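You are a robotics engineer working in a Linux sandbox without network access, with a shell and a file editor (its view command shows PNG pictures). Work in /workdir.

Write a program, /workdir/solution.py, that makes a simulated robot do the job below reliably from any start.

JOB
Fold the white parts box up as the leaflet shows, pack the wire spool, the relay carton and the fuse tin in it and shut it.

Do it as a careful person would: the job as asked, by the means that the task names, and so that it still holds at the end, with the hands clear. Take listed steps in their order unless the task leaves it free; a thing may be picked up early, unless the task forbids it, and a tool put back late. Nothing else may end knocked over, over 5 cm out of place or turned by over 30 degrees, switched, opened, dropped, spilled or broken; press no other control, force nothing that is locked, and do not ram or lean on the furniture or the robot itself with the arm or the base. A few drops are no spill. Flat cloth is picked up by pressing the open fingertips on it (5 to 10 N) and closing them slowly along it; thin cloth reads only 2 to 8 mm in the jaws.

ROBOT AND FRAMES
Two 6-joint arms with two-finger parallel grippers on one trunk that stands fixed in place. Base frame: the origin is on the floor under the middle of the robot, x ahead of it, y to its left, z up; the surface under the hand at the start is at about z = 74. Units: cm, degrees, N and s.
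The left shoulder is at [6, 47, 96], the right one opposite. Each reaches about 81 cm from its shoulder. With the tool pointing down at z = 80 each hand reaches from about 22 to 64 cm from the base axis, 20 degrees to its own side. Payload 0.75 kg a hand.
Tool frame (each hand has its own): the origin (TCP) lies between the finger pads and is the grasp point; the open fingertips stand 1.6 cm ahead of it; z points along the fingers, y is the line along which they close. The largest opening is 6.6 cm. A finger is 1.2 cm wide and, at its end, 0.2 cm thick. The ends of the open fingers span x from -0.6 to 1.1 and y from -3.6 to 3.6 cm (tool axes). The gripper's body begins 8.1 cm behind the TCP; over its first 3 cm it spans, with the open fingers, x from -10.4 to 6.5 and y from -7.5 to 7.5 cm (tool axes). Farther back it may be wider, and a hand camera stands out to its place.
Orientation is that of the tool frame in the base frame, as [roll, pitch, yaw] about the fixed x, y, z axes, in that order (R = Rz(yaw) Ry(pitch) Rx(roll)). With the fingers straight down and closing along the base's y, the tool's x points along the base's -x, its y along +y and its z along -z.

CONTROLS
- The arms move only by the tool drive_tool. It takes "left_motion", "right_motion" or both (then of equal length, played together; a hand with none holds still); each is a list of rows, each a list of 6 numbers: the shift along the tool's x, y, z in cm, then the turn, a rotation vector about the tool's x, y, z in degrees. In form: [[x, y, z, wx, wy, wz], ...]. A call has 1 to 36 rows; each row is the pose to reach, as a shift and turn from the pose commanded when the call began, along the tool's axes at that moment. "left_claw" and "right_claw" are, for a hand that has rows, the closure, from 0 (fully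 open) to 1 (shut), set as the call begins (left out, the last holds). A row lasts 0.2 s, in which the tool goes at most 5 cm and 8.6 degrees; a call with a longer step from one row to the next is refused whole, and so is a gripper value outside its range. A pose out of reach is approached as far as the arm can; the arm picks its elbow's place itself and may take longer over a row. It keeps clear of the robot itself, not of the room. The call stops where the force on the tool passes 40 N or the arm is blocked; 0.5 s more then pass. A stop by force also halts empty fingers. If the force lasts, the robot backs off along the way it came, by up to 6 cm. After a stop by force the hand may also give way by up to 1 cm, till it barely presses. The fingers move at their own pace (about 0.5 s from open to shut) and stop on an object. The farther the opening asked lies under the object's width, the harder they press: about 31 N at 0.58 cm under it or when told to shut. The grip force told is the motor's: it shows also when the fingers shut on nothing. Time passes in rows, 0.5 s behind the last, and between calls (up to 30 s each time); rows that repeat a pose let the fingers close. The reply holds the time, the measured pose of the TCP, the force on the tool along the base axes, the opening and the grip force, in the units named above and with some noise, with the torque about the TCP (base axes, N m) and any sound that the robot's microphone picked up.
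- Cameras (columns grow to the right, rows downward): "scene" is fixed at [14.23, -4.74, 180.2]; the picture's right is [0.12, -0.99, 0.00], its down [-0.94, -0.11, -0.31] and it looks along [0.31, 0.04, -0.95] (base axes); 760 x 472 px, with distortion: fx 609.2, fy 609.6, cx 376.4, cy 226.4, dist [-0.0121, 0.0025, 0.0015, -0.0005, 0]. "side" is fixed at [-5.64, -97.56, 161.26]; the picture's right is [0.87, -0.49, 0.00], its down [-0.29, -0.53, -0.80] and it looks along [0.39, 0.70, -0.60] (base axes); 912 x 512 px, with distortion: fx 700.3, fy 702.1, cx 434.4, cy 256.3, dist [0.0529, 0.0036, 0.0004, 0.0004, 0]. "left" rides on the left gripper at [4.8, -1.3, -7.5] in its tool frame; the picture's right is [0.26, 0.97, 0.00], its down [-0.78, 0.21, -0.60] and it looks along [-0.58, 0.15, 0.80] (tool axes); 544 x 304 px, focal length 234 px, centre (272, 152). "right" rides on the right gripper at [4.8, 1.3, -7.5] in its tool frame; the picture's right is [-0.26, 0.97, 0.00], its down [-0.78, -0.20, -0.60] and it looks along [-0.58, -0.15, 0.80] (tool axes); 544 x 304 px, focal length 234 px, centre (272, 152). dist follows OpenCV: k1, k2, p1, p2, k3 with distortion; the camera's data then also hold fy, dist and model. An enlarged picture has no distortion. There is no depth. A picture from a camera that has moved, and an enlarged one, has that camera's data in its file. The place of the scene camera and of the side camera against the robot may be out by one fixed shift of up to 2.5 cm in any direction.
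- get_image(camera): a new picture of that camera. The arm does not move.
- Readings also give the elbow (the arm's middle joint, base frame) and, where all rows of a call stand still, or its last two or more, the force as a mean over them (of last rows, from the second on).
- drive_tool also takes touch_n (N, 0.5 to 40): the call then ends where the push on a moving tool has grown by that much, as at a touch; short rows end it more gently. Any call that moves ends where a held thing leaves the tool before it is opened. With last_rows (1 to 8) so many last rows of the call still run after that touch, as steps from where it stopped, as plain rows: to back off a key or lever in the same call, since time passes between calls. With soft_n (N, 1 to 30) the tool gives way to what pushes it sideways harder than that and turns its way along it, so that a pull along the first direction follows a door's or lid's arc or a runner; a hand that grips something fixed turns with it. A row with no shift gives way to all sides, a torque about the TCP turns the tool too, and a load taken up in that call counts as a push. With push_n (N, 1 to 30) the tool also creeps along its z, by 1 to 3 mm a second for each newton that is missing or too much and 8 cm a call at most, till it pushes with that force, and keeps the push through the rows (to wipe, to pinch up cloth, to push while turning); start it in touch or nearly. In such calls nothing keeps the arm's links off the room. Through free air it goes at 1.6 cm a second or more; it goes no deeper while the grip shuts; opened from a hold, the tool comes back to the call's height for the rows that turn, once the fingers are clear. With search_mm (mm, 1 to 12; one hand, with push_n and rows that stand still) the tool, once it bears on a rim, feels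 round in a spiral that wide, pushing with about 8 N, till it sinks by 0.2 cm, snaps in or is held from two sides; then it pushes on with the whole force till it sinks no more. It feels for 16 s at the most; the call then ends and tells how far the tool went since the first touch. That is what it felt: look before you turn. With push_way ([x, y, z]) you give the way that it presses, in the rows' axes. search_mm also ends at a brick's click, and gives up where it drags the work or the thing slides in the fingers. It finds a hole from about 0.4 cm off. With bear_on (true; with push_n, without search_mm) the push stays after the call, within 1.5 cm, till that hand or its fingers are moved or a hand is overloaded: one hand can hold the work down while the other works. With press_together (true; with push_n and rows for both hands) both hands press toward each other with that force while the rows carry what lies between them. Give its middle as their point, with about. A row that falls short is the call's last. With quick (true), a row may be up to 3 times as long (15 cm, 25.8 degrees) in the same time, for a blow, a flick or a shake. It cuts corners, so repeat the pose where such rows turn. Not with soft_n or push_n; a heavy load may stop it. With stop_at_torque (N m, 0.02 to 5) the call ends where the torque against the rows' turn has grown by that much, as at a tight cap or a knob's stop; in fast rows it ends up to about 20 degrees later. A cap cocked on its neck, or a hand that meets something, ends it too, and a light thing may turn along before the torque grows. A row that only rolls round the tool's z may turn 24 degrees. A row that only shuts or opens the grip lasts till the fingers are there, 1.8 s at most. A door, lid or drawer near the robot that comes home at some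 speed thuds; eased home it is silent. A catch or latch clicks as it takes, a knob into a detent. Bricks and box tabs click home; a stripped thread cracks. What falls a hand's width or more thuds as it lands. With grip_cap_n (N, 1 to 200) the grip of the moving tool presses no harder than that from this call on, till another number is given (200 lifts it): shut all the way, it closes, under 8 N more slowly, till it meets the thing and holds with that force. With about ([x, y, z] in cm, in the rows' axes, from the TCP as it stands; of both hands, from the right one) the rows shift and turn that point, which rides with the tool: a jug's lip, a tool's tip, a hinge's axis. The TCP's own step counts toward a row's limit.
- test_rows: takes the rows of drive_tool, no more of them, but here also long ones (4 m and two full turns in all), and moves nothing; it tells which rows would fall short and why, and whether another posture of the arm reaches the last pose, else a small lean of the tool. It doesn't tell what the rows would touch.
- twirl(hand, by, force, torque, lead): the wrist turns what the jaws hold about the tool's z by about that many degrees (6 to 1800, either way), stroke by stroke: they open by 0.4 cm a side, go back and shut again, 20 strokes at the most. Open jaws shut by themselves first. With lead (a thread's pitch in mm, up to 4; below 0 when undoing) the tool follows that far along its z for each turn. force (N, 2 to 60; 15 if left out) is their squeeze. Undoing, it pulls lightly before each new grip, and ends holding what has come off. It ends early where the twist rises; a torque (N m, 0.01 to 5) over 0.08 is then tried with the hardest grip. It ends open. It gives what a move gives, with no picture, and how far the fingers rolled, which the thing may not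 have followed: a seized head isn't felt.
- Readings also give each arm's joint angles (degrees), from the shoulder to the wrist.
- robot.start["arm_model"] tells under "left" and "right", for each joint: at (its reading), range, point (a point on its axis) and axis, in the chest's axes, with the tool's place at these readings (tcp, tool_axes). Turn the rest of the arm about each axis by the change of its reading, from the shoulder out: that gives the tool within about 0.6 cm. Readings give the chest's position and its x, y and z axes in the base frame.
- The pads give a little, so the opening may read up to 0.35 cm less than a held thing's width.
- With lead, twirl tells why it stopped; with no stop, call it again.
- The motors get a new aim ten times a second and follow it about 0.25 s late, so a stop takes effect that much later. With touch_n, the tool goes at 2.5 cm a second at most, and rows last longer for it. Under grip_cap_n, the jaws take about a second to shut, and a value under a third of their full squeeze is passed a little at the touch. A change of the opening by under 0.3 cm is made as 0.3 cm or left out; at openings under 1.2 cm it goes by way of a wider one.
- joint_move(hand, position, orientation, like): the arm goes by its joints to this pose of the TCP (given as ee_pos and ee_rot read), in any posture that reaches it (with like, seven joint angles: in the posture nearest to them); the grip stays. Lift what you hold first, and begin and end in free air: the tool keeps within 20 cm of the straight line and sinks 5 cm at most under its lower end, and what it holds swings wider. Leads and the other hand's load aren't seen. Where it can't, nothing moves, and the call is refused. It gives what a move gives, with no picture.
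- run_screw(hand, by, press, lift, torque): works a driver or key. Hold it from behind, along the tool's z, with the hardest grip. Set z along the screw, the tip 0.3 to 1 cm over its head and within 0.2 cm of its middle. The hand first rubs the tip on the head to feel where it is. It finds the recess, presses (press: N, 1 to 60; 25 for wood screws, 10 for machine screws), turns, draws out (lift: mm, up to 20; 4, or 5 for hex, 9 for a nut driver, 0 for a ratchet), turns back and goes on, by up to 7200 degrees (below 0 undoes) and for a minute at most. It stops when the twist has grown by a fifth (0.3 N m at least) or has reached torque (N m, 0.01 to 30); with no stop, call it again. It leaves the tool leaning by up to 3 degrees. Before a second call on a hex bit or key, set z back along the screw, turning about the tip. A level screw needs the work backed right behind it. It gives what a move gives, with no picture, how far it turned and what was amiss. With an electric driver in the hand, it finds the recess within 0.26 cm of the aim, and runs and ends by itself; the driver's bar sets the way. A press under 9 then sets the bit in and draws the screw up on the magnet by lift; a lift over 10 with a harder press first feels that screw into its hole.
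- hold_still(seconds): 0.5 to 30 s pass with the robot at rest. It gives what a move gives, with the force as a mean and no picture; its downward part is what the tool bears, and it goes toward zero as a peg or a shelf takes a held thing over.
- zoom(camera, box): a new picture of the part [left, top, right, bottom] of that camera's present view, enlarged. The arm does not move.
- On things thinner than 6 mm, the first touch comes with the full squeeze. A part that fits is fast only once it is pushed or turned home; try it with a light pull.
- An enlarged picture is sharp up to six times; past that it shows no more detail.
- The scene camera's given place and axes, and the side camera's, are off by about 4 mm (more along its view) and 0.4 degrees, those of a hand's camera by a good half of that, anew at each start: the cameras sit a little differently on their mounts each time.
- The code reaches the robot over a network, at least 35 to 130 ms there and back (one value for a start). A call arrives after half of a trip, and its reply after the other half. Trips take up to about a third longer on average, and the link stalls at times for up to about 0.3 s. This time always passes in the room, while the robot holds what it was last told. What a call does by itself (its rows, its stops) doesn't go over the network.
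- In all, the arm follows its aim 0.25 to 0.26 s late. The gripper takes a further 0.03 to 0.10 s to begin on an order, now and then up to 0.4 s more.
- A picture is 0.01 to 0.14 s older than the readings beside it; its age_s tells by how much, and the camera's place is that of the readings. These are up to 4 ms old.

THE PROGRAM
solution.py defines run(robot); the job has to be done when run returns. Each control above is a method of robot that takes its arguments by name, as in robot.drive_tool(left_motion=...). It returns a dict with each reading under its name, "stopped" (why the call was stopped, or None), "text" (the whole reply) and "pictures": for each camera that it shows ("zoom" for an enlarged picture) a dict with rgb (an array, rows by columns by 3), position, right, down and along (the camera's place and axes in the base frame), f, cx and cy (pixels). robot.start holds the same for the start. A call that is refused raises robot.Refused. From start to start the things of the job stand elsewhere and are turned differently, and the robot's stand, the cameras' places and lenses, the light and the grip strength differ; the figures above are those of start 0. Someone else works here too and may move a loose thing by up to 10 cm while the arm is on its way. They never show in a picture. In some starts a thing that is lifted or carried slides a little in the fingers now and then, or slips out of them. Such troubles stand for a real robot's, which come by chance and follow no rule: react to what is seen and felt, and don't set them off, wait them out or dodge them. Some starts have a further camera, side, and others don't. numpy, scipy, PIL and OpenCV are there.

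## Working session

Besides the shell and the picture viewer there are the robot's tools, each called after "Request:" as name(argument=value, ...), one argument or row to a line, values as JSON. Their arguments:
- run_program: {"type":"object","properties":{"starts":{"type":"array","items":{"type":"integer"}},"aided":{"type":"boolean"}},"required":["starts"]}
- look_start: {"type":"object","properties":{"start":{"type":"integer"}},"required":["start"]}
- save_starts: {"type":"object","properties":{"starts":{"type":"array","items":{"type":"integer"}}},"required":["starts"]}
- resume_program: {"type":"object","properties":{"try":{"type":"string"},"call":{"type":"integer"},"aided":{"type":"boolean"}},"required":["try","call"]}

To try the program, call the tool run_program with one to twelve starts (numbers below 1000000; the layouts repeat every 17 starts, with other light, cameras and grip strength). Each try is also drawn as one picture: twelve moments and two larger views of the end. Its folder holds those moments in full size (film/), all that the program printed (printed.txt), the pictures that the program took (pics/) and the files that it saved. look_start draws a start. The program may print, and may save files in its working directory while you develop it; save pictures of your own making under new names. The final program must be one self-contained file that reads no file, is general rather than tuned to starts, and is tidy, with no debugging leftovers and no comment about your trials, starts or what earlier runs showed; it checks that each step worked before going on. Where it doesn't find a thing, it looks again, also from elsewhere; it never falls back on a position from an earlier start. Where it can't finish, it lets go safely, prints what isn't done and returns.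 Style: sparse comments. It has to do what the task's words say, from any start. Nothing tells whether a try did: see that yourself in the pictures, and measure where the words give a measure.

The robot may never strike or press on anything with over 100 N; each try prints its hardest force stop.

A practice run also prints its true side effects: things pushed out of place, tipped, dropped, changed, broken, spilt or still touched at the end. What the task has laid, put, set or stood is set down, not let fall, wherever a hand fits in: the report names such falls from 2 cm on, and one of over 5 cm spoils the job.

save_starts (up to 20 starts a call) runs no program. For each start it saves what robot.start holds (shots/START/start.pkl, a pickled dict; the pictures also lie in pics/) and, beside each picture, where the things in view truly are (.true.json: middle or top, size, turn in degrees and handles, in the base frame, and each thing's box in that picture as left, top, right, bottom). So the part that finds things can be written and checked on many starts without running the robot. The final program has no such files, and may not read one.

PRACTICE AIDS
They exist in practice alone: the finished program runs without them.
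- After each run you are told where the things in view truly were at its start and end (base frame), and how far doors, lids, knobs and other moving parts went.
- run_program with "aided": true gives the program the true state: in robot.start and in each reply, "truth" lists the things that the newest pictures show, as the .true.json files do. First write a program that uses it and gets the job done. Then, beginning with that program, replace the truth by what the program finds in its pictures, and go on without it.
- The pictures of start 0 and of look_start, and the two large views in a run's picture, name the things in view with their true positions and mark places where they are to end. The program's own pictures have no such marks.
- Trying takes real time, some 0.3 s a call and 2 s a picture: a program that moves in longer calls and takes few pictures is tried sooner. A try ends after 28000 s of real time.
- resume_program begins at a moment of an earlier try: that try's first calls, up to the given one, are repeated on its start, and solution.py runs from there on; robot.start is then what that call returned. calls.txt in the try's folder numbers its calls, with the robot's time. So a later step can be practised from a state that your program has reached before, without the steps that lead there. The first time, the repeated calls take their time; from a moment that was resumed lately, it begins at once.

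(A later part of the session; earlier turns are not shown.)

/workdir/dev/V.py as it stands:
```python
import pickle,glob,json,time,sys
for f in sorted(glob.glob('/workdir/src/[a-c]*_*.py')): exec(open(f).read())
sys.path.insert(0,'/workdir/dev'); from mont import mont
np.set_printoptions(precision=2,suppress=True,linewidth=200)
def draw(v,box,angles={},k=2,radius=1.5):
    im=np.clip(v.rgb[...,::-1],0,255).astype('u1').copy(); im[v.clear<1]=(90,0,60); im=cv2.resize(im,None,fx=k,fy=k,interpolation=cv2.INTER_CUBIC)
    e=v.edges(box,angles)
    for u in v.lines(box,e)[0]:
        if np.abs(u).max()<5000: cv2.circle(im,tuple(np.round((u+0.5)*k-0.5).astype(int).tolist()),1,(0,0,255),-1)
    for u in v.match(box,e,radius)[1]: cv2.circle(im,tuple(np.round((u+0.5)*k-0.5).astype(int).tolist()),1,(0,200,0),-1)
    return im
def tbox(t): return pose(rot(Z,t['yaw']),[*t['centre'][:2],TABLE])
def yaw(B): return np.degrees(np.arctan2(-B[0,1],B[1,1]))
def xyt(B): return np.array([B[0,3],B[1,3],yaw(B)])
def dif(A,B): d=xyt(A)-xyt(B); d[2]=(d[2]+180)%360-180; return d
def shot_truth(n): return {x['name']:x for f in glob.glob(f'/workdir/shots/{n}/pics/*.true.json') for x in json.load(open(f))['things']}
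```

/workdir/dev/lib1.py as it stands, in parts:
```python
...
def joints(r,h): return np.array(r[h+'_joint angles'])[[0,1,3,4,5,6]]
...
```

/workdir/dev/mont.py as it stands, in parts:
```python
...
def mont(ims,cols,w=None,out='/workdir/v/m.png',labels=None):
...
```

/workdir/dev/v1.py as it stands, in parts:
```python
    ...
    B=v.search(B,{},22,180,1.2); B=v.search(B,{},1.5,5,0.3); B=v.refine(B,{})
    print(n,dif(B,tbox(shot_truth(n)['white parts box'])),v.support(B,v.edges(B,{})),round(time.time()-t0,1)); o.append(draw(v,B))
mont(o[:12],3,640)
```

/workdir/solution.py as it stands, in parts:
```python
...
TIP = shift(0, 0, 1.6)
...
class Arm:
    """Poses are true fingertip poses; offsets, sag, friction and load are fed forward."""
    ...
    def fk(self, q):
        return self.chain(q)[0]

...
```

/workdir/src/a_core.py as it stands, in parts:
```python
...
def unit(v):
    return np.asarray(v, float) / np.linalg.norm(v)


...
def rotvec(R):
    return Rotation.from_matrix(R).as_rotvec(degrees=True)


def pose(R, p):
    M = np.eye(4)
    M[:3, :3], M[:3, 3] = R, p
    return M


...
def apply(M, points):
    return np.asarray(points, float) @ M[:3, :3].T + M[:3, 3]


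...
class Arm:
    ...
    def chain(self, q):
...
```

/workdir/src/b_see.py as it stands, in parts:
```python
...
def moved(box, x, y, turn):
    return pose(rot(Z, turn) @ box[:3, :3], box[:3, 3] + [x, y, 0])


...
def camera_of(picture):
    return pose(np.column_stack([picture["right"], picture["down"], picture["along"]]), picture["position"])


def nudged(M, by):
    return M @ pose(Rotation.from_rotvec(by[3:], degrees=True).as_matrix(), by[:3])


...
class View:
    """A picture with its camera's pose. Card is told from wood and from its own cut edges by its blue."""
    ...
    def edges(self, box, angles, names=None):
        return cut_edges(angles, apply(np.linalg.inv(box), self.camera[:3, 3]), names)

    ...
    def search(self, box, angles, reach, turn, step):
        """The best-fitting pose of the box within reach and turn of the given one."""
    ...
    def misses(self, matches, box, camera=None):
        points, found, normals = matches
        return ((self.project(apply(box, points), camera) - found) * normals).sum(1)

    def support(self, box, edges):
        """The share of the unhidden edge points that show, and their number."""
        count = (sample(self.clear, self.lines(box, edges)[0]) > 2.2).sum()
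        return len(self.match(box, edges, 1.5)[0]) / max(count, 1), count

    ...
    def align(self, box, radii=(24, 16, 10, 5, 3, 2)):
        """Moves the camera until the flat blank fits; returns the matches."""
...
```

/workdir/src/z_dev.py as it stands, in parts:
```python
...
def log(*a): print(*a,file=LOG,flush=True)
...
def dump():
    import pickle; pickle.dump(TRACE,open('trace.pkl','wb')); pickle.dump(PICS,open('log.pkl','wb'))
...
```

View /workdir/v/m.png

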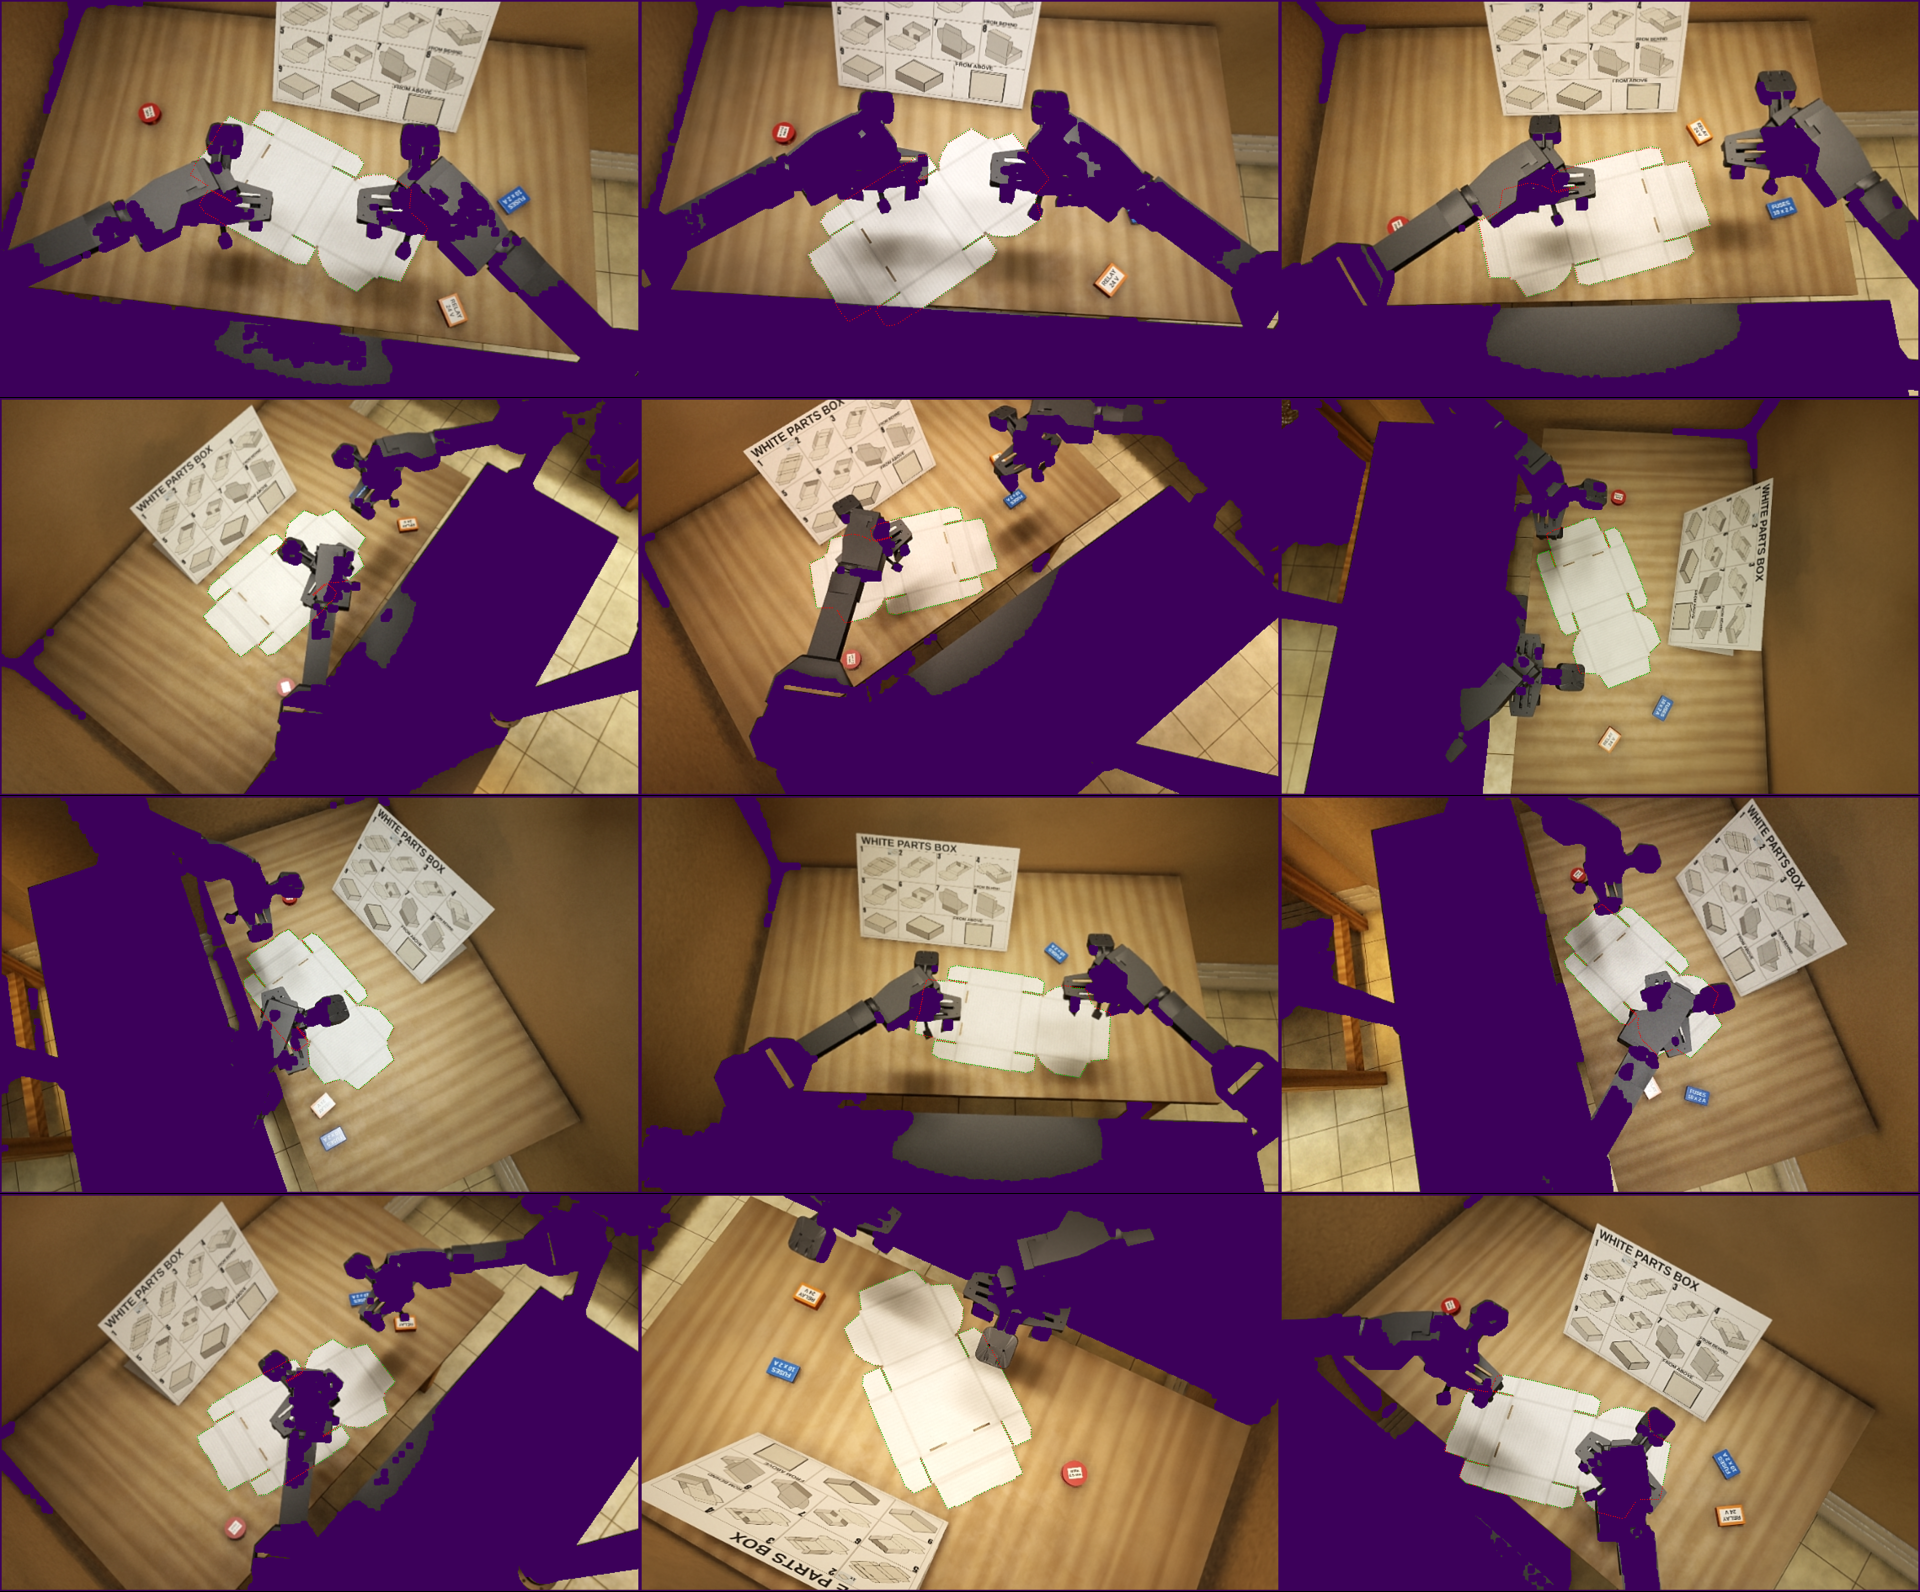

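```bash
cd /workdir/dev; cat > v2.py <<'E'
from V import *
for run in ('004_start3','004_start7'):
    L=pickle.load(open(f'/workdir/runs/{run}/log.pkl','rb')); out=[]; o=[]
    B=tbox(shot_truth(int(run[-1]))['white parts box'])
    for l in L:
        if l['cam'] not in('left','right'): continue
        a=Arm(l['cam'],l['r']); p=l['pic']; mount=np.linalg.inv(a.fk(a.joints))@camera_of(p)
        v=View(p,camera_of(p)); t0=time.time()
        b=v.search(B,{},6,8,0.8); v.camera=B@np.linalg.inv(b)@v.camera
        m=v.align(B); r=v.misses(m,B); sup=v.support(B,v.edges(B,{}))
        print(l['cam'],a.joints.round(0),a.read[:3,3].round(0),a.opening,dif(b,B),np.round(sup,2),r.std().round(2),mount[:3,3],round(time.time()-t0,1))
        out.append((l['cam'],a.joints,mount,v.camera,m,v.f,v.centre)); o.append(draw(v,B,k=1))
    pickle.dump(out,open(f'/tmp/{run}.pkl','wb'))
mont(o[:16],4,500)
E
python3 v2.py
```

```text
left [50. 50. 49.  0. 82. 50.] [42.  4. 87.] 6.6 [ 0.4   0.4  -5.33] [  1. 142.] 0.19 [ 4.8  -1.36 -9.14] 0.1
left [55. 21. 98.  0. 62. 55.] [30. 12. 87.] 6.6 [-0.4  -1.2  -5.33] [  0.99 219.  ] 0.33 [ 4.89 -1.19 -9.12] 0.1
left [ 48.  65.  22.   6. 110.  10.] [41.  6. 86.] 6.6 [ 0.4  -0.4  -5.33] [  1. 222.] 0.35 [ 4.79 -1.36 -9.28] 0.1
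left [ 63.  -2. 124. -25.  54.  13.] [27. 21. 91.] 6.6 [-0.4  -0.4  -5.33] [  0.99 270.  ] 0.26 [ 4.9  -1.28 -9.14] 0.1
left [ 53.  39.  62.  13.  65. 118.] [37. -2. 91.] 6.6 [ 1.2  -0.4  -5.33] [  1.01 189.  ] 0.31 [ 4.81 -1.24 -9.16] 0.1
left [ 74.   9. 112. -22.  61.  79.] [22. 14. 90.] 6.6 [ 0.4  -0.4  -5.33] [  0.95 225.  ] 0.26 [ 4.85 -1.26 -9.14] 0.1
left [ 51.  16. 100. -14.  68. -36.] [34. 19. 90.] 6.6 [-1.2  -0.4  -5.33] [  1. 280.] 0.25 [ 4.76 -1.36 -9.15] 0.1
left [ 71.  37.  69. -14.  88.  79.] [26.  4. 89.] 6.6 [ 0.4  -1.2  -5.33] [  0.97 216.  ] 0.32 [ 4.87 -1.28 -9.16] 0.1
left [ 56.  55.  35. -24. 106. -22.] [42.  8. 90.] 6.6 [-0.4   0.4  -2.67] [  1. 158.] 0.28 [ 4.81 -1.28 -9.15] 0.1
left [ 45. -14. 149. -42.  28.  14.] [30. 32. 88.] 6.6 [-2.8 -0.4 -8. ] [  0.96 228.  ] 0.27 [ 4.95 -1.38 -9.18] 0.1
left [ 46.  -9. 148. -30.  23.  20.] [29. 30. 86.] 6.6 [-2.   -0.4  -5.33] [  0.93 236.  ] 0.26 [ 4.77 -1.36 -9.14] 0.1
left [ 55.  48.  53. -24.  89.  -6.] [43.  9. 88.] 6.6 [-0.4   0.4  -5.33] [  1. 142.] 0.26 [ 4.72 -1.29 -9.21] 0.1
left [ 63.  32.  75.  -0.  70. 122.] [29.  2. 90.] 6.6 [ 1.2   0.4  -5.33] [  1. 151.] 0.21 [ 4.83 -1.2  -9.14] 0.1
left [40. 32. 91. 26. 63. 71.] [36. 12. 84.] 6.6 [-0.4  -0.4  -5.33] [ 1. 77.] 0.15 [ 4.87 -1.21 -9.1 ] 0.1
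left [ 65.  67.  17.  -3. 106. 113.] [31. -3. 86.] 6.6 [ 1.2  -0.4  -5.33] [  0.97 196.  ] 0.36 [ 4.83 -1.26 -9.48] 0.1
left [ 68.  23. 104.  -9.  39.  97.] [25.  5. 84.] 6.6 [ 1.2  -0.4  -5.33] [  0.96 202.  ] 0.35 [ 4.86 -1.19 -9.14] 0.1
right [ 57.  65.  15.  -0. 100.  57.] [38.  3. 89.] 6.6 [-0.4   0.4   2.67] [  0.98 180.  ] 0.36 [ 4.71  1.27 -9.12] 0.1
right [58. 49. 51. -0. 81. 58.] [35.  0. 85.] 6.6 [-0.4   0.4   2.67] [  1. 195.] 0.38 [ 4.74  1.22 -9.04] 0.1
right [ 36.  18.  94.   2.  56. -84.] [ 44. -19.  92.] 6.6 [-0.4   0.4   2.67] [  0.97 231.  ] 0.34 [ 4.78  1.19 -9.1 ] 0.1
right [ 52.  23.  90.  -5.  57. -11.] [ 37. -10.  90.] 6.6 [-0.4   0.4   2.67] [  0.9 229. ] 0.4 [ 4.72  1.22 -9.04] 0.1
right [ 47.  66.  16.   7. 114.  -1.] [41. -6. 88.] 6.6 [-0.4   0.4   2.67] [  0.97 159.  ] 0.39 [ 4.72  1.25 -9.06] 0.1
right [ 68.  51.  39.  -9.  93. 102.] [30.  4. 91.] 6.6 [0.4 0.4 0. ] [  0.97 177.  ] 0.39 [ 4.68  1.34 -9.08] 0.1
right [ 63.  62.  15.  -8. 108.  62.] [34.  2. 92.] 6.6 [-0.4   0.4   2.67] [  0.99 200.  ] 0.32 [ 4.68  1.29 -9.1 ] 0.1
right [ 63.  62.  16.  -8. 107.  62.] [34.  2. 91.] 6.6 [-0.4   0.4   2.67] [  0.98 200.  ] 0.32 [ 4.68  1.26 -9.12] 0.1
right [ 60.  63.  13.  -4. 108.  64.] [36.  2. 92.] 6.6 [-0.4   0.4   2.67] [  0.98 173.  ] 0.36 [ 4.66  1.27 -9.1 ] 0.1
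right [ 74.   5. 116. -40.  62.  21.] [ 27. -16.  94.] 6.6 [-0.4   1.2   2.67] [  0.93 283.  ] 0.34 [ 4.85  1.18 -9.04] 0.1
right [ 70.  55.  15. -16. 109. 100.] [30.  4. 99.] 6.6 [0.4 0.4 0. ] [  1. 214.] 0.38 [ 4.7   1.31 -9.1 ] 0.1
right [ 65.  22.  81. -13.  82.  26.] [29. -9. 95.] 6.6 [-0.4   0.4   2.67] [  0.94 256.  ] 0.35 [ 4.75  1.19 -9.06] 0.1
right [52. 23. 90. 27. 43. 64.] [34. -1. 93.] 6.6 [0.4  0.4  2.67] [  0.99 197.  ] 0.29 [ 4.7   1.34 -9.08] 0.1
right [65. 59. 19. -6. 99. 78.] [33.  6. 93.] 6.6 [0.4  0.4  2.67] [  0.99 228.  ] 0.32 [ 4.71  1.3  -9.06] 0.1
right [ 58.  14. 134. -66.  23.  70.] [ 31. -21.  81.] 6.6 [-1.2   1.2   2.67] [  0.88 225.  ] 0.31 [ 4.82  1.22 -9.04] 0.1
right [ 40.  14. 104.  19.  47. -71.] [ 37. -14.  91.] 6.6 [-0.4   0.4   2.67] [  0.98 238.  ] 0.34 [ 4.75  1.2  -9.06] 0.1
left [54. 65. 15.  0. 99. 54.] [41. -1. 88.] 6.59 [0.4  1.2  2.67] [  1. 132.] 0.25 [ 4.73 -1.18 -9.06] 0.1
left [60. 25. 88. -0. 67. 60.] [29.  8. 89.] 6.59 [0.4 0.4 0. ] [  0.96 213.  ] 0.33 [ 4.76 -1.08 -9.07] 0.1
left [ 52.  66.  17.   7. 111.  21.] [38.  2. 88.] 6.59 [-0.4  1.2  0. ] [  0.98 208.  ] 0.27 [ 4.75 -1.14 -9.27] 0.1
left [ 77.   4. 117. -27.  62.  32.] [22. 16. 92.] 6.59 [ 1.2  -0.4   2.67] [  0.93 347.  ] 0.3 [ 4.88 -1.08 -9.06] 0.1
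left [ 59.  41.  56.   7.  65. 131.] [35. -6. 93.] 6.59 [0.4 1.2 0. ] [  0.98 217.  ] 0.3 [ 4.66 -1.31 -9.18] 0.1
left [ 83.  17. 100. -23.  69.  91.] [18.  8. 91.] 6.59 [1.2 1.2 0. ] [  0.89 183.  ] 0.27 [ 4.69 -1.04 -9.06] 0.1
left [ 60.  17.  97. -15.  72. -22.] [30. 15. 91.] 6.59 [1.2  0.4  2.67] [  0.99 236.  ] 0.3 [ 4.88 -1.17 -9.11] 0.1
left [ 76.  47.  50. -14.  98.  88.] [23. -1. 90.] 6.59 [1.2 1.2 0. ] [  0.92 210.  ] 0.41 [ 4.68 -1.19 -9.09] 0.1
left [ 61.  64.  15. -25. 119. -12.] [38.  4. 92.] 6.59 [0.4  0.4  2.67] [  0.98 176.  ] 0.31 [ 4.85 -1.18 -9.06] 0.1
left [ 76.  -8. 146. -49.  46.  56.] [22. 26. 88.] 6.59 [ 2.   -0.4   2.67] [  0.88 290.  ] 0.29 [ 4.88 -1.13 -9.08] 0.1
left [ 75.  -4. 145. -48.  37.  70.] [22. 23. 86.] 6.59 [ 2.   -0.4   2.67] [  0.82 238.  ] 0.31 [ 4.78 -1.18 -9.09] 0.1
left [ 61.  50.  48. -24.  95.   8.] [38.  5. 89.] 6.59 [0.4 0.4 0. ] [  0.99 189.  ] 0.49 [ 4.77 -1.15 -9.14] 0.1
left [ 70.  39.  63.  -5.  74. 139.] [26. -4. 90.] 6.59 [0.4 1.2 0. ] [  0.98 113.  ] 0.22 [ 4.63 -1.3  -9.13] 0.1
left [49. 29. 97. 26. 51. 85.] [31.  8. 84.] 6.59 [0.4 0.4 0. ] [ 1. 78.] 0.14 [ 4.72 -1.22 -9.2 ] 0.1
left [ 66.  66.  18.  -2. 101. 124.] [30. -6. 86.] 6.59 [0.4  2.   2.67] [  0.98 148.  ] 0.23 [ 4.62 -1.26 -9.01] 0.1
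left [ 74.  27. 101. -17.  36. 118.] [23.  1. 83.] 6.59 [0.4 1.2 0. ] [  0.89 198.  ] 0.3 [ 4.64 -1.14 -9.17] 0.1
right [56. 59. 31. -0. 91. 56.] [39.  2. 87.] 6.59 [0.4 0.4 0. ] [  1. 188.] 0.43 [ 4.74  1.24 -9.09] 0.1
right [57. 50. 55. -0. 77. 57.] [36. -1. 83.] 6.59 [0.4 0.4 0. ] [  0.97 226.  ] 0.42 [ 4.85  1.11 -9.02] 0.1
right [ 34.  20.  95.   2.  54. -86.] [ 45. -20.  90.] 6.59 [0.4 0.4 0. ] [  0.97 213.  ] 0.36 [ 4.8   1.36 -9.14] 0.1
right [ 51.  24.  92.  -5.  54. -12.] [ 37. -11.  88.] 6.59 [0.4 1.2 0. ] [  0.96 213.  ] 0.39 [ 4.87  1.26 -9.08] 0.1
right [ 46.  68.  16.   6. 113.  -2.] [42. -7. 86.] 6.59 [ 1.2   0.4  -2.67] [  0.95 132.  ] 0.36 [ 4.85  1.3  -9.07] 0.1
right [ 66.  50.  43.  -9.  89. 101.] [32.  3. 89.] 6.59 [ 1.2   0.4  -2.67] [  0.96 197.  ] 0.35 [ 4.76  1.18 -9.09] 0.1
right [ 62.  63.  16.  -8. 106.  61.] [35.  2. 90.] 6.59 [ 1.2   0.4  -2.67] [  0.98 269.  ] 0.39 [ 4.85  1.22 -9.03] 0.1
right [ 62.  64.  15.  -8. 107.  61.] [35.  2. 90.] 6.59 [ 1.2   0.4  -2.67] [  0.96 267.  ] 0.37 [ 4.79  1.19 -9.07] 0.1
right [ 59.  64.  16.  -5. 105.  63.] [37.  1. 89.] 6.59 [ 1.2   0.4  -2.67] [  0.98 251.  ] 0.36 [ 4.81  1.21 -8.79] 0.1
right [ 72.   7. 117. -42.  59.  22.] [ 28. -16.  92.] 6.59 [0.4 2.  0. ] [  0.93 270.  ] 0.39 [ 4.91  1.25 -9.17] 0.1
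right [ 69.  57.  15. -16. 107. 102.] [31.  4. 97.] 6.59 [1.2 0.4 0. ] [  0.97 232.  ] 0.37 [ 4.74  1.21 -9.05] 0.1
right [ 65.  24.  82. -14.  80.  29.] [29. -8. 93.] 6.59 [1.2 1.2 0. ] [  0.91 229.  ] 0.32 [ 4.88  1.24 -9.09] 0.1
right [52. 24. 91. 27. 39. 65.] [35. -1. 91.] 6.59 [ 0.4 -0.4  0. ] [  0.98 204.  ] 0.33 [ 4.81  1.19 -9.14] 0.1
right [64. 63. 16. -6. 99. 79.] [34.  6. 91.] 6.59 [ 1.2   0.4  -2.67] [  0.98 292.  ] 0.4 [ 4.8   1.2  -9.11] 0.1
right [ 58.  19. 134. -74.  23.  82.] [ 31. -21.  78.] 6.59 [-0.4  2.   0. ] [  0.84 216.  ] 0.39 [ 4.83  1.2  -9.12] 0.1
right [ 40.  16. 105.  18.  43. -69.] [ 38. -14.  90.] 6.59 [0.4 0.4 0. ] [  0.93 195.  ] 0.25 [ 4.88  1.29 -9.13] 0.1
```

View /workdir/v/m.png

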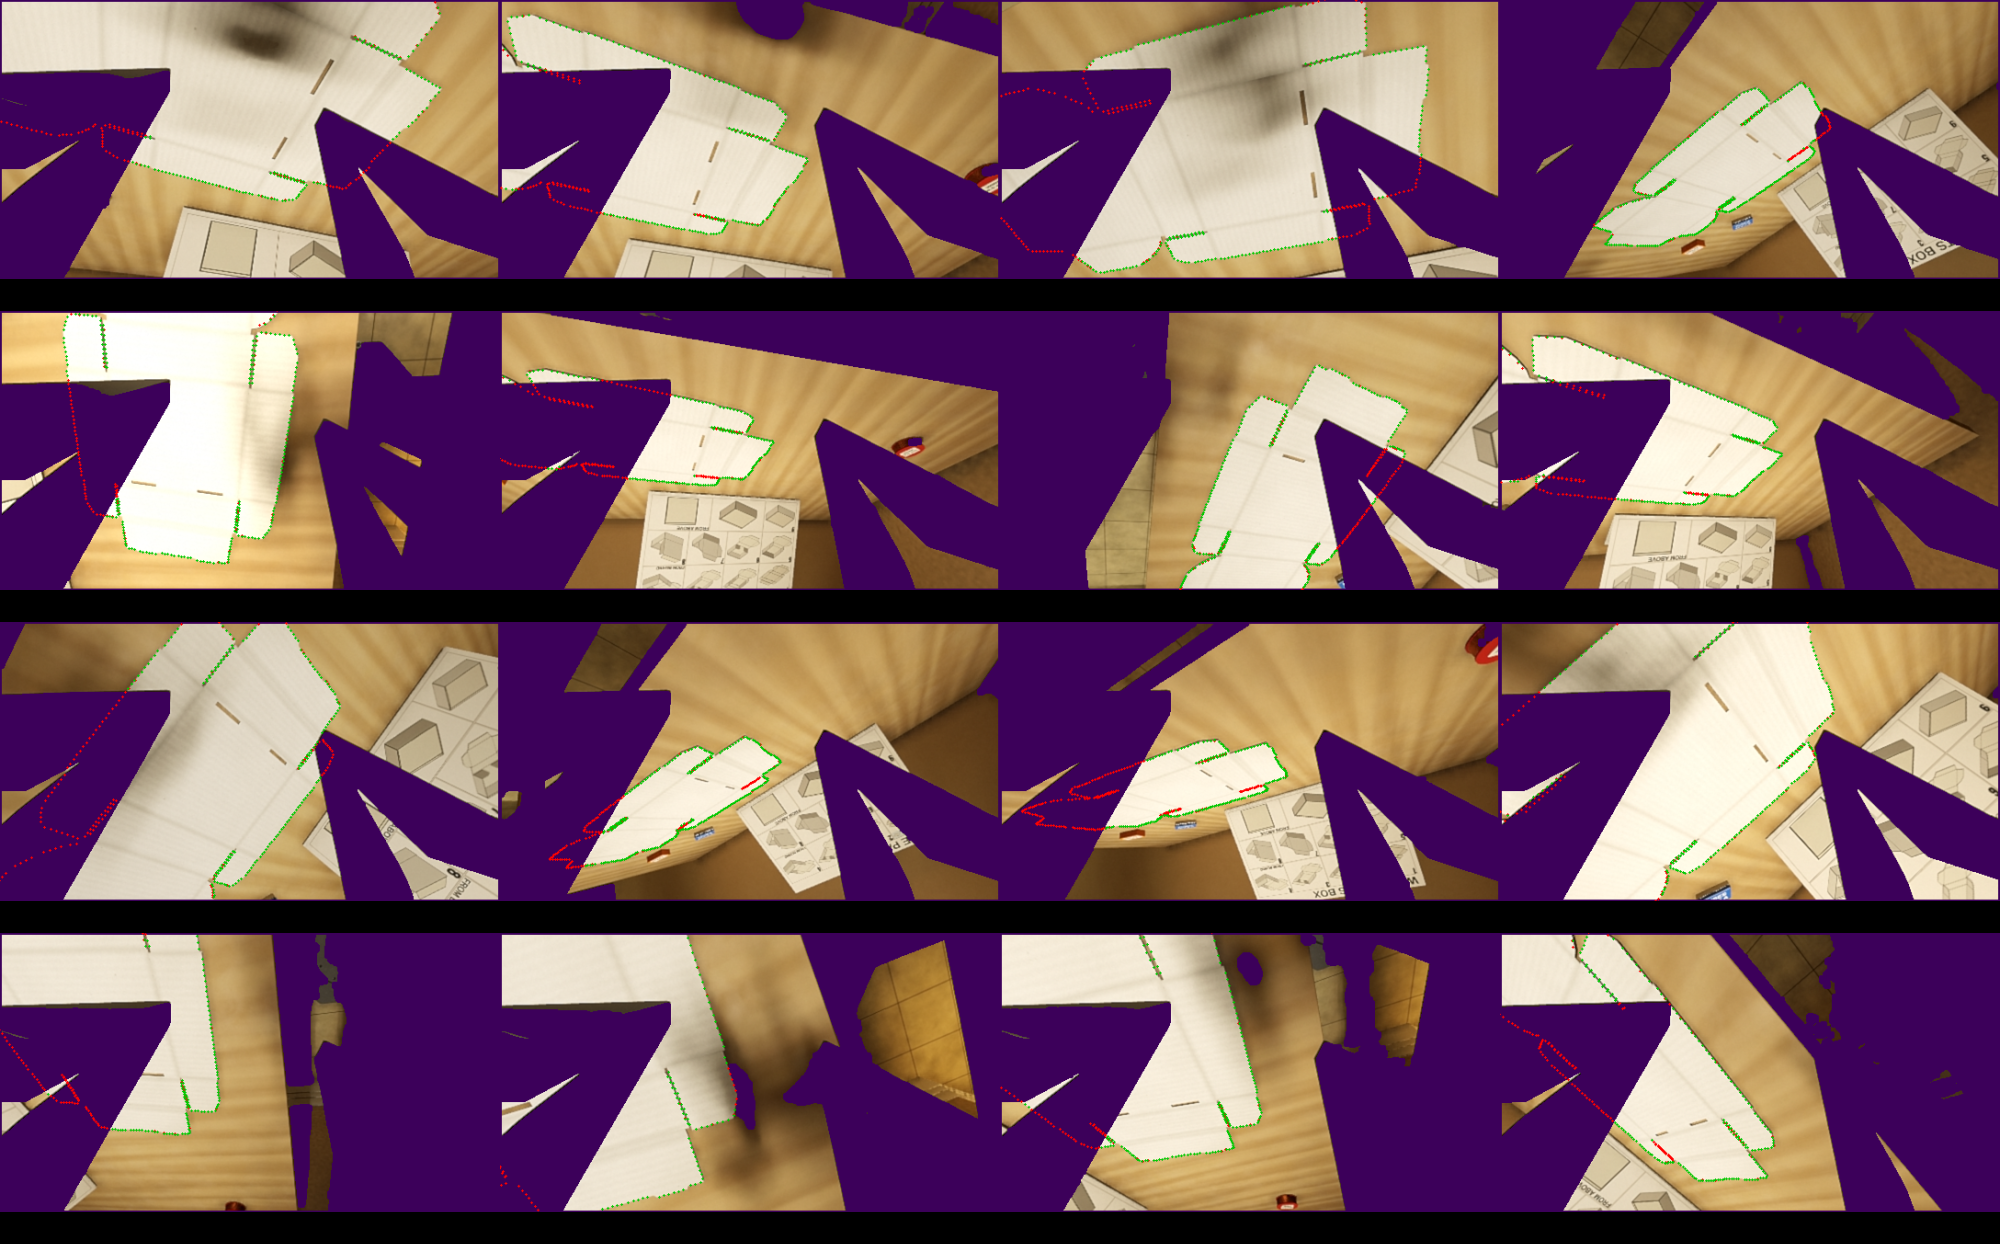

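```bash
cd /workdir/dev; cat > v3.py <<'E'
from V import *
for run in ('004_start3',):
    L=pickle.load(open(f'/workdir/runs/{run}/log.pkl','rb'))
    for l in L[:18]:
        if l['cam'] not in('left','right'): continue
        a=Arm(l['cam'],l['r']); p=l['pic']; m=np.linalg.inv(a.read@TIP)@camera_of(p)
        ang=np.array(l['r'][l['cam']+'_joint angles'])[[0,1,3,4,5,6]]
        print(m[:3,3],rotvec(m[:3,:3]),'fk(angles)-read',(a.fk(ang)-a.read@TIP)[:3,3],a.joints-ang,(np.linalg.inv(a.fk(ang))@camera_of(p))[:3,3],p['age_s'])
E
python3 v3.py
```

```text
[ 4.8  -1.36 -9.14] [-31.19 -23.97  72.37] fk(angles)-read [-0.02 -0.03  0.08] [-0.04 -0.01  0.17  0.02 -0.16  0.01] [ 4.78 -1.33 -9.06] 0.014
[ 4.89 -1.19 -9.12] [-31.13 -23.91  72.47] fk(angles)-read [ 0.02 -0.01  0.04] [ 0.08 -0.01  0.1  -0.12 -0.12  0.19] [ 4.93 -1.2  -9.07] 0.045
[ 4.79 -1.33 -9.33] [-31.3  -24.36  72.42] fk(angles)-read [0.03 0.03 0.05] [0. 0. 0. 0. 0. 0.] [ 4.79 -1.36 -9.28] 0.03
[ 4.9  -1.28 -9.14] [-31.28 -23.93  72.57] fk(angles)-read [0.03 0.02 0.04] [ 0.01  0.02  0.04  0.06 -0.1  -0.01] [ 4.9  -1.31 -9.11] 0.041
[ 4.81 -1.24 -9.16] [-31.12 -23.9   72.33] fk(angles)-read [ 0.   -0.    0.04] [ 0.02  0.07 -0.06 -0.06  0.06  0.07] [ 4.81 -1.24 -9.12] 0.027
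[ 4.85 -1.26 -9.14] [-31.22 -24.03  72.48] fk(angles)-read [-0.03 -0.01 -0.01] [-0.01  0.02 -0.03 -0.06  0.06  0.08] [ 4.83 -1.27 -9.13] 0.031
[ 4.76 -1.36 -9.15] [-31.07 -24.01  72.55] fk(angles)-read [-0.03  0.03  0.02] [-0.02  0.04 -0.03  0.01 -0.09  0.02] [ 4.74 -1.34 -9.12] 0.021
[ 4.87 -1.28 -9.16] [-31.28 -23.85  72.37] fk(angles)-read [-0.04 -0.02  0.05] [-0.03  0.03  0.05 -0.05 -0.05  0.07] [ 4.84 -1.29 -9.1 ] 0.034
[ 4.81 -1.28 -9.15] [-31.08 -23.97  72.62] fk(angles)-read [-0.    0.03 -0.03] [ 0.   -0.06  0.02  0.05 -0.08  0.07] [ 4.81 -1.27 -9.18] 0.015
[ 4.95 -1.38 -9.18] [-31.3  -24.13  72.48] fk(angles)-read [-0.01 -0.01  0.03] [-0.08  0.06  0.01  0.04 -0.1  -0.03] [ 4.96 -1.38 -9.14] 0.033
[ 4.79 -1.34 -9.13] [-31.03 -23.92  72.29] fk(angles)-read [-0.01  0.03 -0.03] [0. 0. 0. 0. 0. 0.] [ 4.77 -1.36 -9.14] 0.044
[ 4.72 -1.29 -9.21] [-31.1  -23.91  72.44] fk(angles)-read [0.01 0.04 0.02] [ 0.01  0.02 -0.03  0.06 -0.06  0.03] [ 4.7  -1.32 -9.21] 0.04
[ 4.83 -1.2  -9.14] [-31.1  -23.89  72.46] fk(angles)-read [-0.   -0.01  0.01] [ 0.04  0.01  0.01 -0.12 -0.    0.13] [ 4.84 -1.2  -9.12] 0.026
[ 4.87 -1.21 -9.1 ] [-31.13 -23.76  72.51] fk(angles)-read [ 0.04 -0.01  0.05] [ 0.04  0.03  0.05 -0.04 -0.03 -0.03] [ 4.88 -1.18 -9.03] 0.037
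[ 4.83 -1.26 -9.48] [-30.44 -24.12  72.34] fk(angles)-read [ 0.02 -0.02  0.02] [ 0.03 -0.03  0.11 -0.05 -0.    0.02] [ 4.85 -1.24 -9.45] 0.037
[ 4.86 -1.19 -9.14] [-31.04 -24.07  72.56] fk(angles)-read [-0.02 -0.03  0.04] [-0.03  0.03  0.04 -0.03 -0.03  0.02] [ 4.83 -1.17 -9.1 ] 0.022
[ 4.71  1.27 -9.12] [-25.74 -33.39 100.82] fk(angles)-read [ 0.03 -0.06  0.03] [ 0.03  0.17 -0.29  0.05  0.07  0.02] [ 4.73  1.31 -9.1 ] 0.034
```

```bash
cd /workdir/dev; cat > v3.py <<'E'
from V import *
T=pickle.load(open(glob.glob('/workdir/runs/045*/trace.pkl')[0],'rb'))
for (c0,a),(c1,b) in zip(T,T[1:]):
    if c1 in('get_image','hold_still'): print(c0,c1,(b['right']['read']-a['right']['read'])[:3,3])
for l in pickle.load(open(glob.glob('/workdir/runs/045*/log.pkl')[0],'rb')):
    if l['cam']=='right': m=np.linalg.inv(l['arms']['right']['read']@TIP)@camera_of(l['pic']); print(m[:3,3],rotvec(m[:3,:3]))
for n in range(6):
    s=pickle.load(open(f'/workdir/shots/{n}/start.pkl','rb'))
    for h in ('left','right'): m=np.linalg.inv(Arm(h,s).read@TIP)@camera_of(s['pictures'][h]); print(h,m[:3,3],rotvec(m[:3,:3]),s['pictures'][h]['f'])
E
python3 v3.py | awk 'NR<16 || NR>38'; head -12 ../runs/045*/calls.txt | cut -c1-200
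```

```text
drive_tool get_image [0. 0. 0.]
drive_tool get_image [0. 0. 0.]
drive_tool get_image [0. 0. 0.]
drive_tool hold_still [ 0.07  0.04 -0.01]
hold_still get_image [0. 0. 0.]
drive_tool get_image [0. 0. 0.]
drive_tool hold_still [ 0.01  0.05 -0.01]
hold_still get_image [0. 0. 0.]
drive_tool get_image [0. 0. 0.]
drive_tool hold_still [0.   0.03 0.01]
drive_tool hold_still [ 0.01 -0.02 -0.01]
drive_tool get_image [0. 0. 0.]
drive_tool hold_still [ 0.    0.13 -0.02]
hold_still get_image [0. 0. 0.]
get_image get_image [0. 0. 0.]
left [ 4.78 -1.15 -9.12] [-31.15 -24.03  72.34] 234.3
right [ 4.74  1.2  -9.1 ] [-25.66 -33.42 100.72] 234.3
left [ 4.95 -1.22 -9.02] [-31.08 -24.02  72.44] 234.3
right [ 4.73  1.23 -9.08] [-25.58 -33.41 100.83] 234.3
left [ 4.88 -1.3  -9.13] [-31.11 -23.93  72.41] 234.3
right [ 4.66  1.26 -9.1 ] [-25.61 -33.32 100.79] 234.3
left [ 4.67 -1.2  -9.15] [-31.17 -24.05  72.37] 234.3
right [ 4.79  1.21 -9.1 ] [-25.7  -33.44 100.7 ] 234.3
left [ 4.67 -1.34 -9.16] [-31.14 -23.99  72.47] 234.3
right [ 4.8   1.33 -9.09] [-25.7  -33.35 100.86] 234.3
1 1.5 s joint_move
2 2.9 s joint_move
3 6.0 s drive_tool
4 8.3 s drive_tool
5 10.6 s drive_tool
6 15.3 s drive_tool
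7 16.9 s drive_tool
8 17.0 s get_image
9 18.2 s drive_tool
10 18.3 s get_image
11 18.5 s get_image
12 20.0 s joint_move
```

```bash
cd /workdir/dev; cat > v4.py <<'E'
from V import *
s0=pickle.load(open('/workdir/shots/7/start.pkl','rb')); A={h:Arm(h,s0) for h in ('left','right')}
def nominal(side):
    right=unit([0.26*side,0.97,0]); along=unit([-0.58,0.15*side,0.8]); return None
def grav(a,q):
    M,p,axes=a.chain(q); masses=[((p[1]+p[2])/2,0.9,1),((p[2]+p[3])/2,0.8,2),(p[3]+M[:3,2]*4,0.25,4),(apply(M,[-2.5,0,-13.6]),0.6,5)]
    return np.array([sum(np.cross(c-p[j],-0.0981*m*Z)@axes[j] for c,m,k in masses if k>=j) for j in range(6)])
for run in ('004_start3','004_start7'):
    D=pickle.load(open(f'/tmp/{run}.pkl','rb')); B0=tbox(shot_truth(int(run[-1]))['white parts box'])
    mean={}
    for h in A:
        Ms=[d[2] for d in D if d[0]==h]; mean[h]=pose(Rotation.from_matrix([M[:3,:3] for M in Ms]).mean().as_matrix(),np.median([M[:3,3] for M in Ms],0))
    G=[grav(A[d[0]],d[1]) for d in D]
    for mode,flex in (('const',0),('given',0),('const',1),('given',1)):
        def cams(x):
            for (h,q,mount,C,m,f,c),g in zip(D,G):
                k=3+12*(h=='right'); yield A[h].fk(q+x[k:k+6]+flex*g*x[27:33])@nudged(mean[h] if mode=='const' else mount,x[k+6:k+12])
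        def res(x):
            B=moved(B0,*x[:3]); r=[]
            for C,(h,q,mount,_,m,f,c) in zip(cams(x),D):
                d=(apply(B,m[0])-C[:3,3])@C[:3,:3]; r.append(((c+f*d[:,:2]/d[:,2:]-m[1])*m[2]).sum(1)*0.2)
            return np.r_[np.concatenate(r),x[:3]*0.01,np.r_[x[3:15]/([1,1,1,3,3,3]+[.25]*6),x[15:27]/([1,1,1,3,3,3]+[.25]*6)]*0.3,x[27:]]
        x=least_squares(res,np.zeros(33)).x; f=least_squares(res,x,loss='soft_l1',f_scale=0.15); x=f.x
        r=f.fun[:-33]/0.2; print(run,mode,flex,'rms',r.std().round(2),'med',np.median(np.abs(r)).round(2),'box',x[:3]); print('  L',x[3:15]); print('  R',x[15:27],'flex',x[27:])
        B=moved(B0,*x[:3]); E=[np.linalg.inv(B@np.linalg.inv(B0)@d[3])@C for C,d in zip(cams(x),D)]
        print('  per view: t',np.std([e[:3,3] for e in E],0),'r',np.std([rotvec(e[:3,:3]) for e in E],0))
E
python3 v4.py
```

```text
004_start3 const 0 rms 1.46 med 0.38 box [ 0.18  0.02 -0.06]
  L [-0.15 -0.33  0.27  0.82 -0.77  4.09 -0.03 -0.27  0.07 -0.07 -0.03 -0.03]
  R [-0.48 -0.25  0.38  0.67 -0.06  1.44  0.11 -0.12  0.19  0.08 -0.08 -0.06] flex [0. 0. 0. 0. 0. 0.]
  per view: t [0.12 0.13 0.12] r [0.3  0.22 0.22]
004_start3 given 0 rms 0.95 med 0.27 box [ 0.13 -0.04 -0.11]
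  L [-0.12  0.12 -0.07  0.75 -0.75  4.2  -0.01 -0.13 -0.19  0.09 -0.08 -0.02]
  R [-0.51  0.03  0.12  0.77  0.13  1.48  0.07 -0.06  0.05  0.01  0.03  0.03] flex [0. 0. 0. 0. 0. 0.]
  per view: t [0.12 0.08 0.08] r [0.2  0.19 0.12]
004_start3 const 1 rms 1.45 med 0.36 box [ 0.06  0.06 -0.04]
  L [-0.11 -0.79  0.64  0.87 -0.83  4.13 -0.03 -0.27  0.06 -0.01 -0.02 -0.03]
  R [-0.39 -0.6   0.6   0.67 -0.09  1.54  0.14 -0.12  0.17  0.13 -0.08 -0.05] flex [-0.    0.03 -0.02 -0.09 -0.04  2.06]
  per view: t [0.13 0.14 0.12] r [0.32 0.25 0.22]
004_start3 given 1 rms 0.95 med 0.26 box [ 0.08 -0.01 -0.08]
  L [-0.09 -0.12  0.11  0.72 -0.76  4.25 -0.01 -0.14 -0.15  0.11 -0.09 -0.03]
  R [-0.47 -0.23  0.28  0.75  0.1   1.51  0.09 -0.09  0.1   0.02  0.01  0.01] flex [ 0.    0.02 -0.01  0.19  0.11  0.8 ]
  per view: t [0.12 0.09 0.08] r [0.21 0.19 0.12]
004_start7 const 0 rms 0.95 med 0.38 box [-0.01 -0.05 -0.63]
  L [-0.3  -0.03  0.13  0.84 -0.51 -2.91  0.23 -0.22  0.71 -0.26  0.03  0.02]
  R [-1.05 -0.09 -0.24  2.12  1.42 -0.87 -0.12 -0.07 -0.39  0.11  0.2   0.11] flex [0. 0. 0. 0. 0. 0.]
  per view: t [0.16 0.12 0.11] r [0.19 0.25 0.19]
004_start7 given 0 rms 0.58 med 0.29 box [-0.11 -0.17 -0.72]
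  L [-0.07  0.15  0.09  0.86 -0.66 -2.61  0.28 -0.03  0.63 -0.14 -0.07  0.16]
  R [-1.05 -0.05 -0.13  2.16  1.34 -0.85 -0.17 -0.02 -0.52  0.12  0.13  0.17] flex [0. 0. 0. 0. 0. 0.]
  per view: t [0.14 0.13 0.07] r [0.21 0.21 0.15]
004_start7 const 1 rms 0.96 med 0.38 box [-0.05 -0.05 -0.63]
  L [-0.26 -0.23  0.38  0.82 -0.53 -2.86  0.22 -0.23  0.72 -0.24  0.03  0.03]
  R [-1.01 -0.24 -0.04  2.09  1.44 -0.81 -0.11 -0.07 -0.39  0.12  0.2   0.11] flex [ 0.    0.02 -0.05  0.02 -0.08  0.95]
  per view: t [0.15 0.12 0.11] r [0.2  0.25 0.18]
004_start7 given 1 rms 0.58 med 0.29 box [-0.12 -0.16 -0.73]
  L [-0.06  0.28 -0.06  0.87 -0.65 -2.63  0.29 -0.03  0.61 -0.16 -0.06  0.13]
  R [-1.02  0.01 -0.21  2.15  1.31 -0.82 -0.17 -0.01 -0.52  0.13  0.12  0.18] flex [-0.   -0.01  0.04 -0.04 -0.31 -0.03]
  per view: t [0.14 0.12 0.07] r [0.2  0.21 0.15]
```

```bash
cd /workdir/dev; cat > v5.py <<'E'
from V import *
MT={('3','left'):[-0.01,-0.13,-0.19,0.09,-0.08,-0.02],('3','right'):[0.07,-0.06,0.05,0.01,0.03,0.03],('7','left'):[0.28,-0.03,0.63,-0.14,-0.07,0.16],('7','right'):[-0.17,-0.02,-0.52,0.12,0.13,0.17]}
o=[]
for run in ('004_start3','004_start7'):
    L=pickle.load(open(f'/workdir/runs/{run}/log.pkl','rb')); D=pickle.load(open(f'/tmp/{run}.pkl','rb'))
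    for h in ('left','right'):
        ims=np.array([l['pic']['rgb'] for l in L if l['cam']==h]); im=np.percentile(ims,85,axis=0).astype('u1')
        Ms=[d[2] for d in D if d[0]==h]; M=pose(Rotation.from_matrix([M[:3,:3] for M in Ms]).mean().as_matrix(),np.median([M[:3,3] for M in Ms],0)); print(M.round(4))
        C=nudged(M,np.array(MT[run[-1],h])); k=4; im=cv2.resize((255*(im[...,::-1]/255.)**0.6).astype('u1'),None,fx=k,fy=k,interpolation=cv2.INTER_CUBIC)
        for P in [(x,y,z) for x in (-.55,.55) for y in (-3.3,3.3) for z in (0,-1.6)]:
            d=(np.array(P)-C[:3,3])@C[:3,:3]; u=(np.array([272,152])+234.3*d[:2]/d[2])*k
            cv2.circle(im,tuple(u.astype(int).tolist()),3,(0,0,255) if P[2]==0 else (0,255,0),-1)
        o.append(im[40*k:220*k,120*k:420*k])
mont(o,2,950)
E
python3 v5.py
```

```text
[[ 0.26 -0.78 -0.58  4.83]
 [ 0.97  0.21  0.15 -1.28]
 [ 0.   -0.6   0.8  -9.14]
 [ 0.    0.    0.    1.  ]]
[[-0.26 -0.78 -0.58  4.72]
 [ 0.97 -0.21 -0.15  1.26]
 [-0.   -0.6   0.8  -9.07]
 [ 0.    0.    0.    1.  ]]
[[ 0.25 -0.78 -0.58  4.74]
 [ 0.97  0.2   0.15 -1.17]
 [-0.   -0.6   0.8  -9.09]
 [ 0.    0.    0.    1.  ]]
[[-0.26 -0.78 -0.58  4.82]
 [ 0.97 -0.21 -0.15  1.21]
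 [ 0.   -0.6   0.8  -9.09]
 [ 0.    0.    0.    1.  ]]
```

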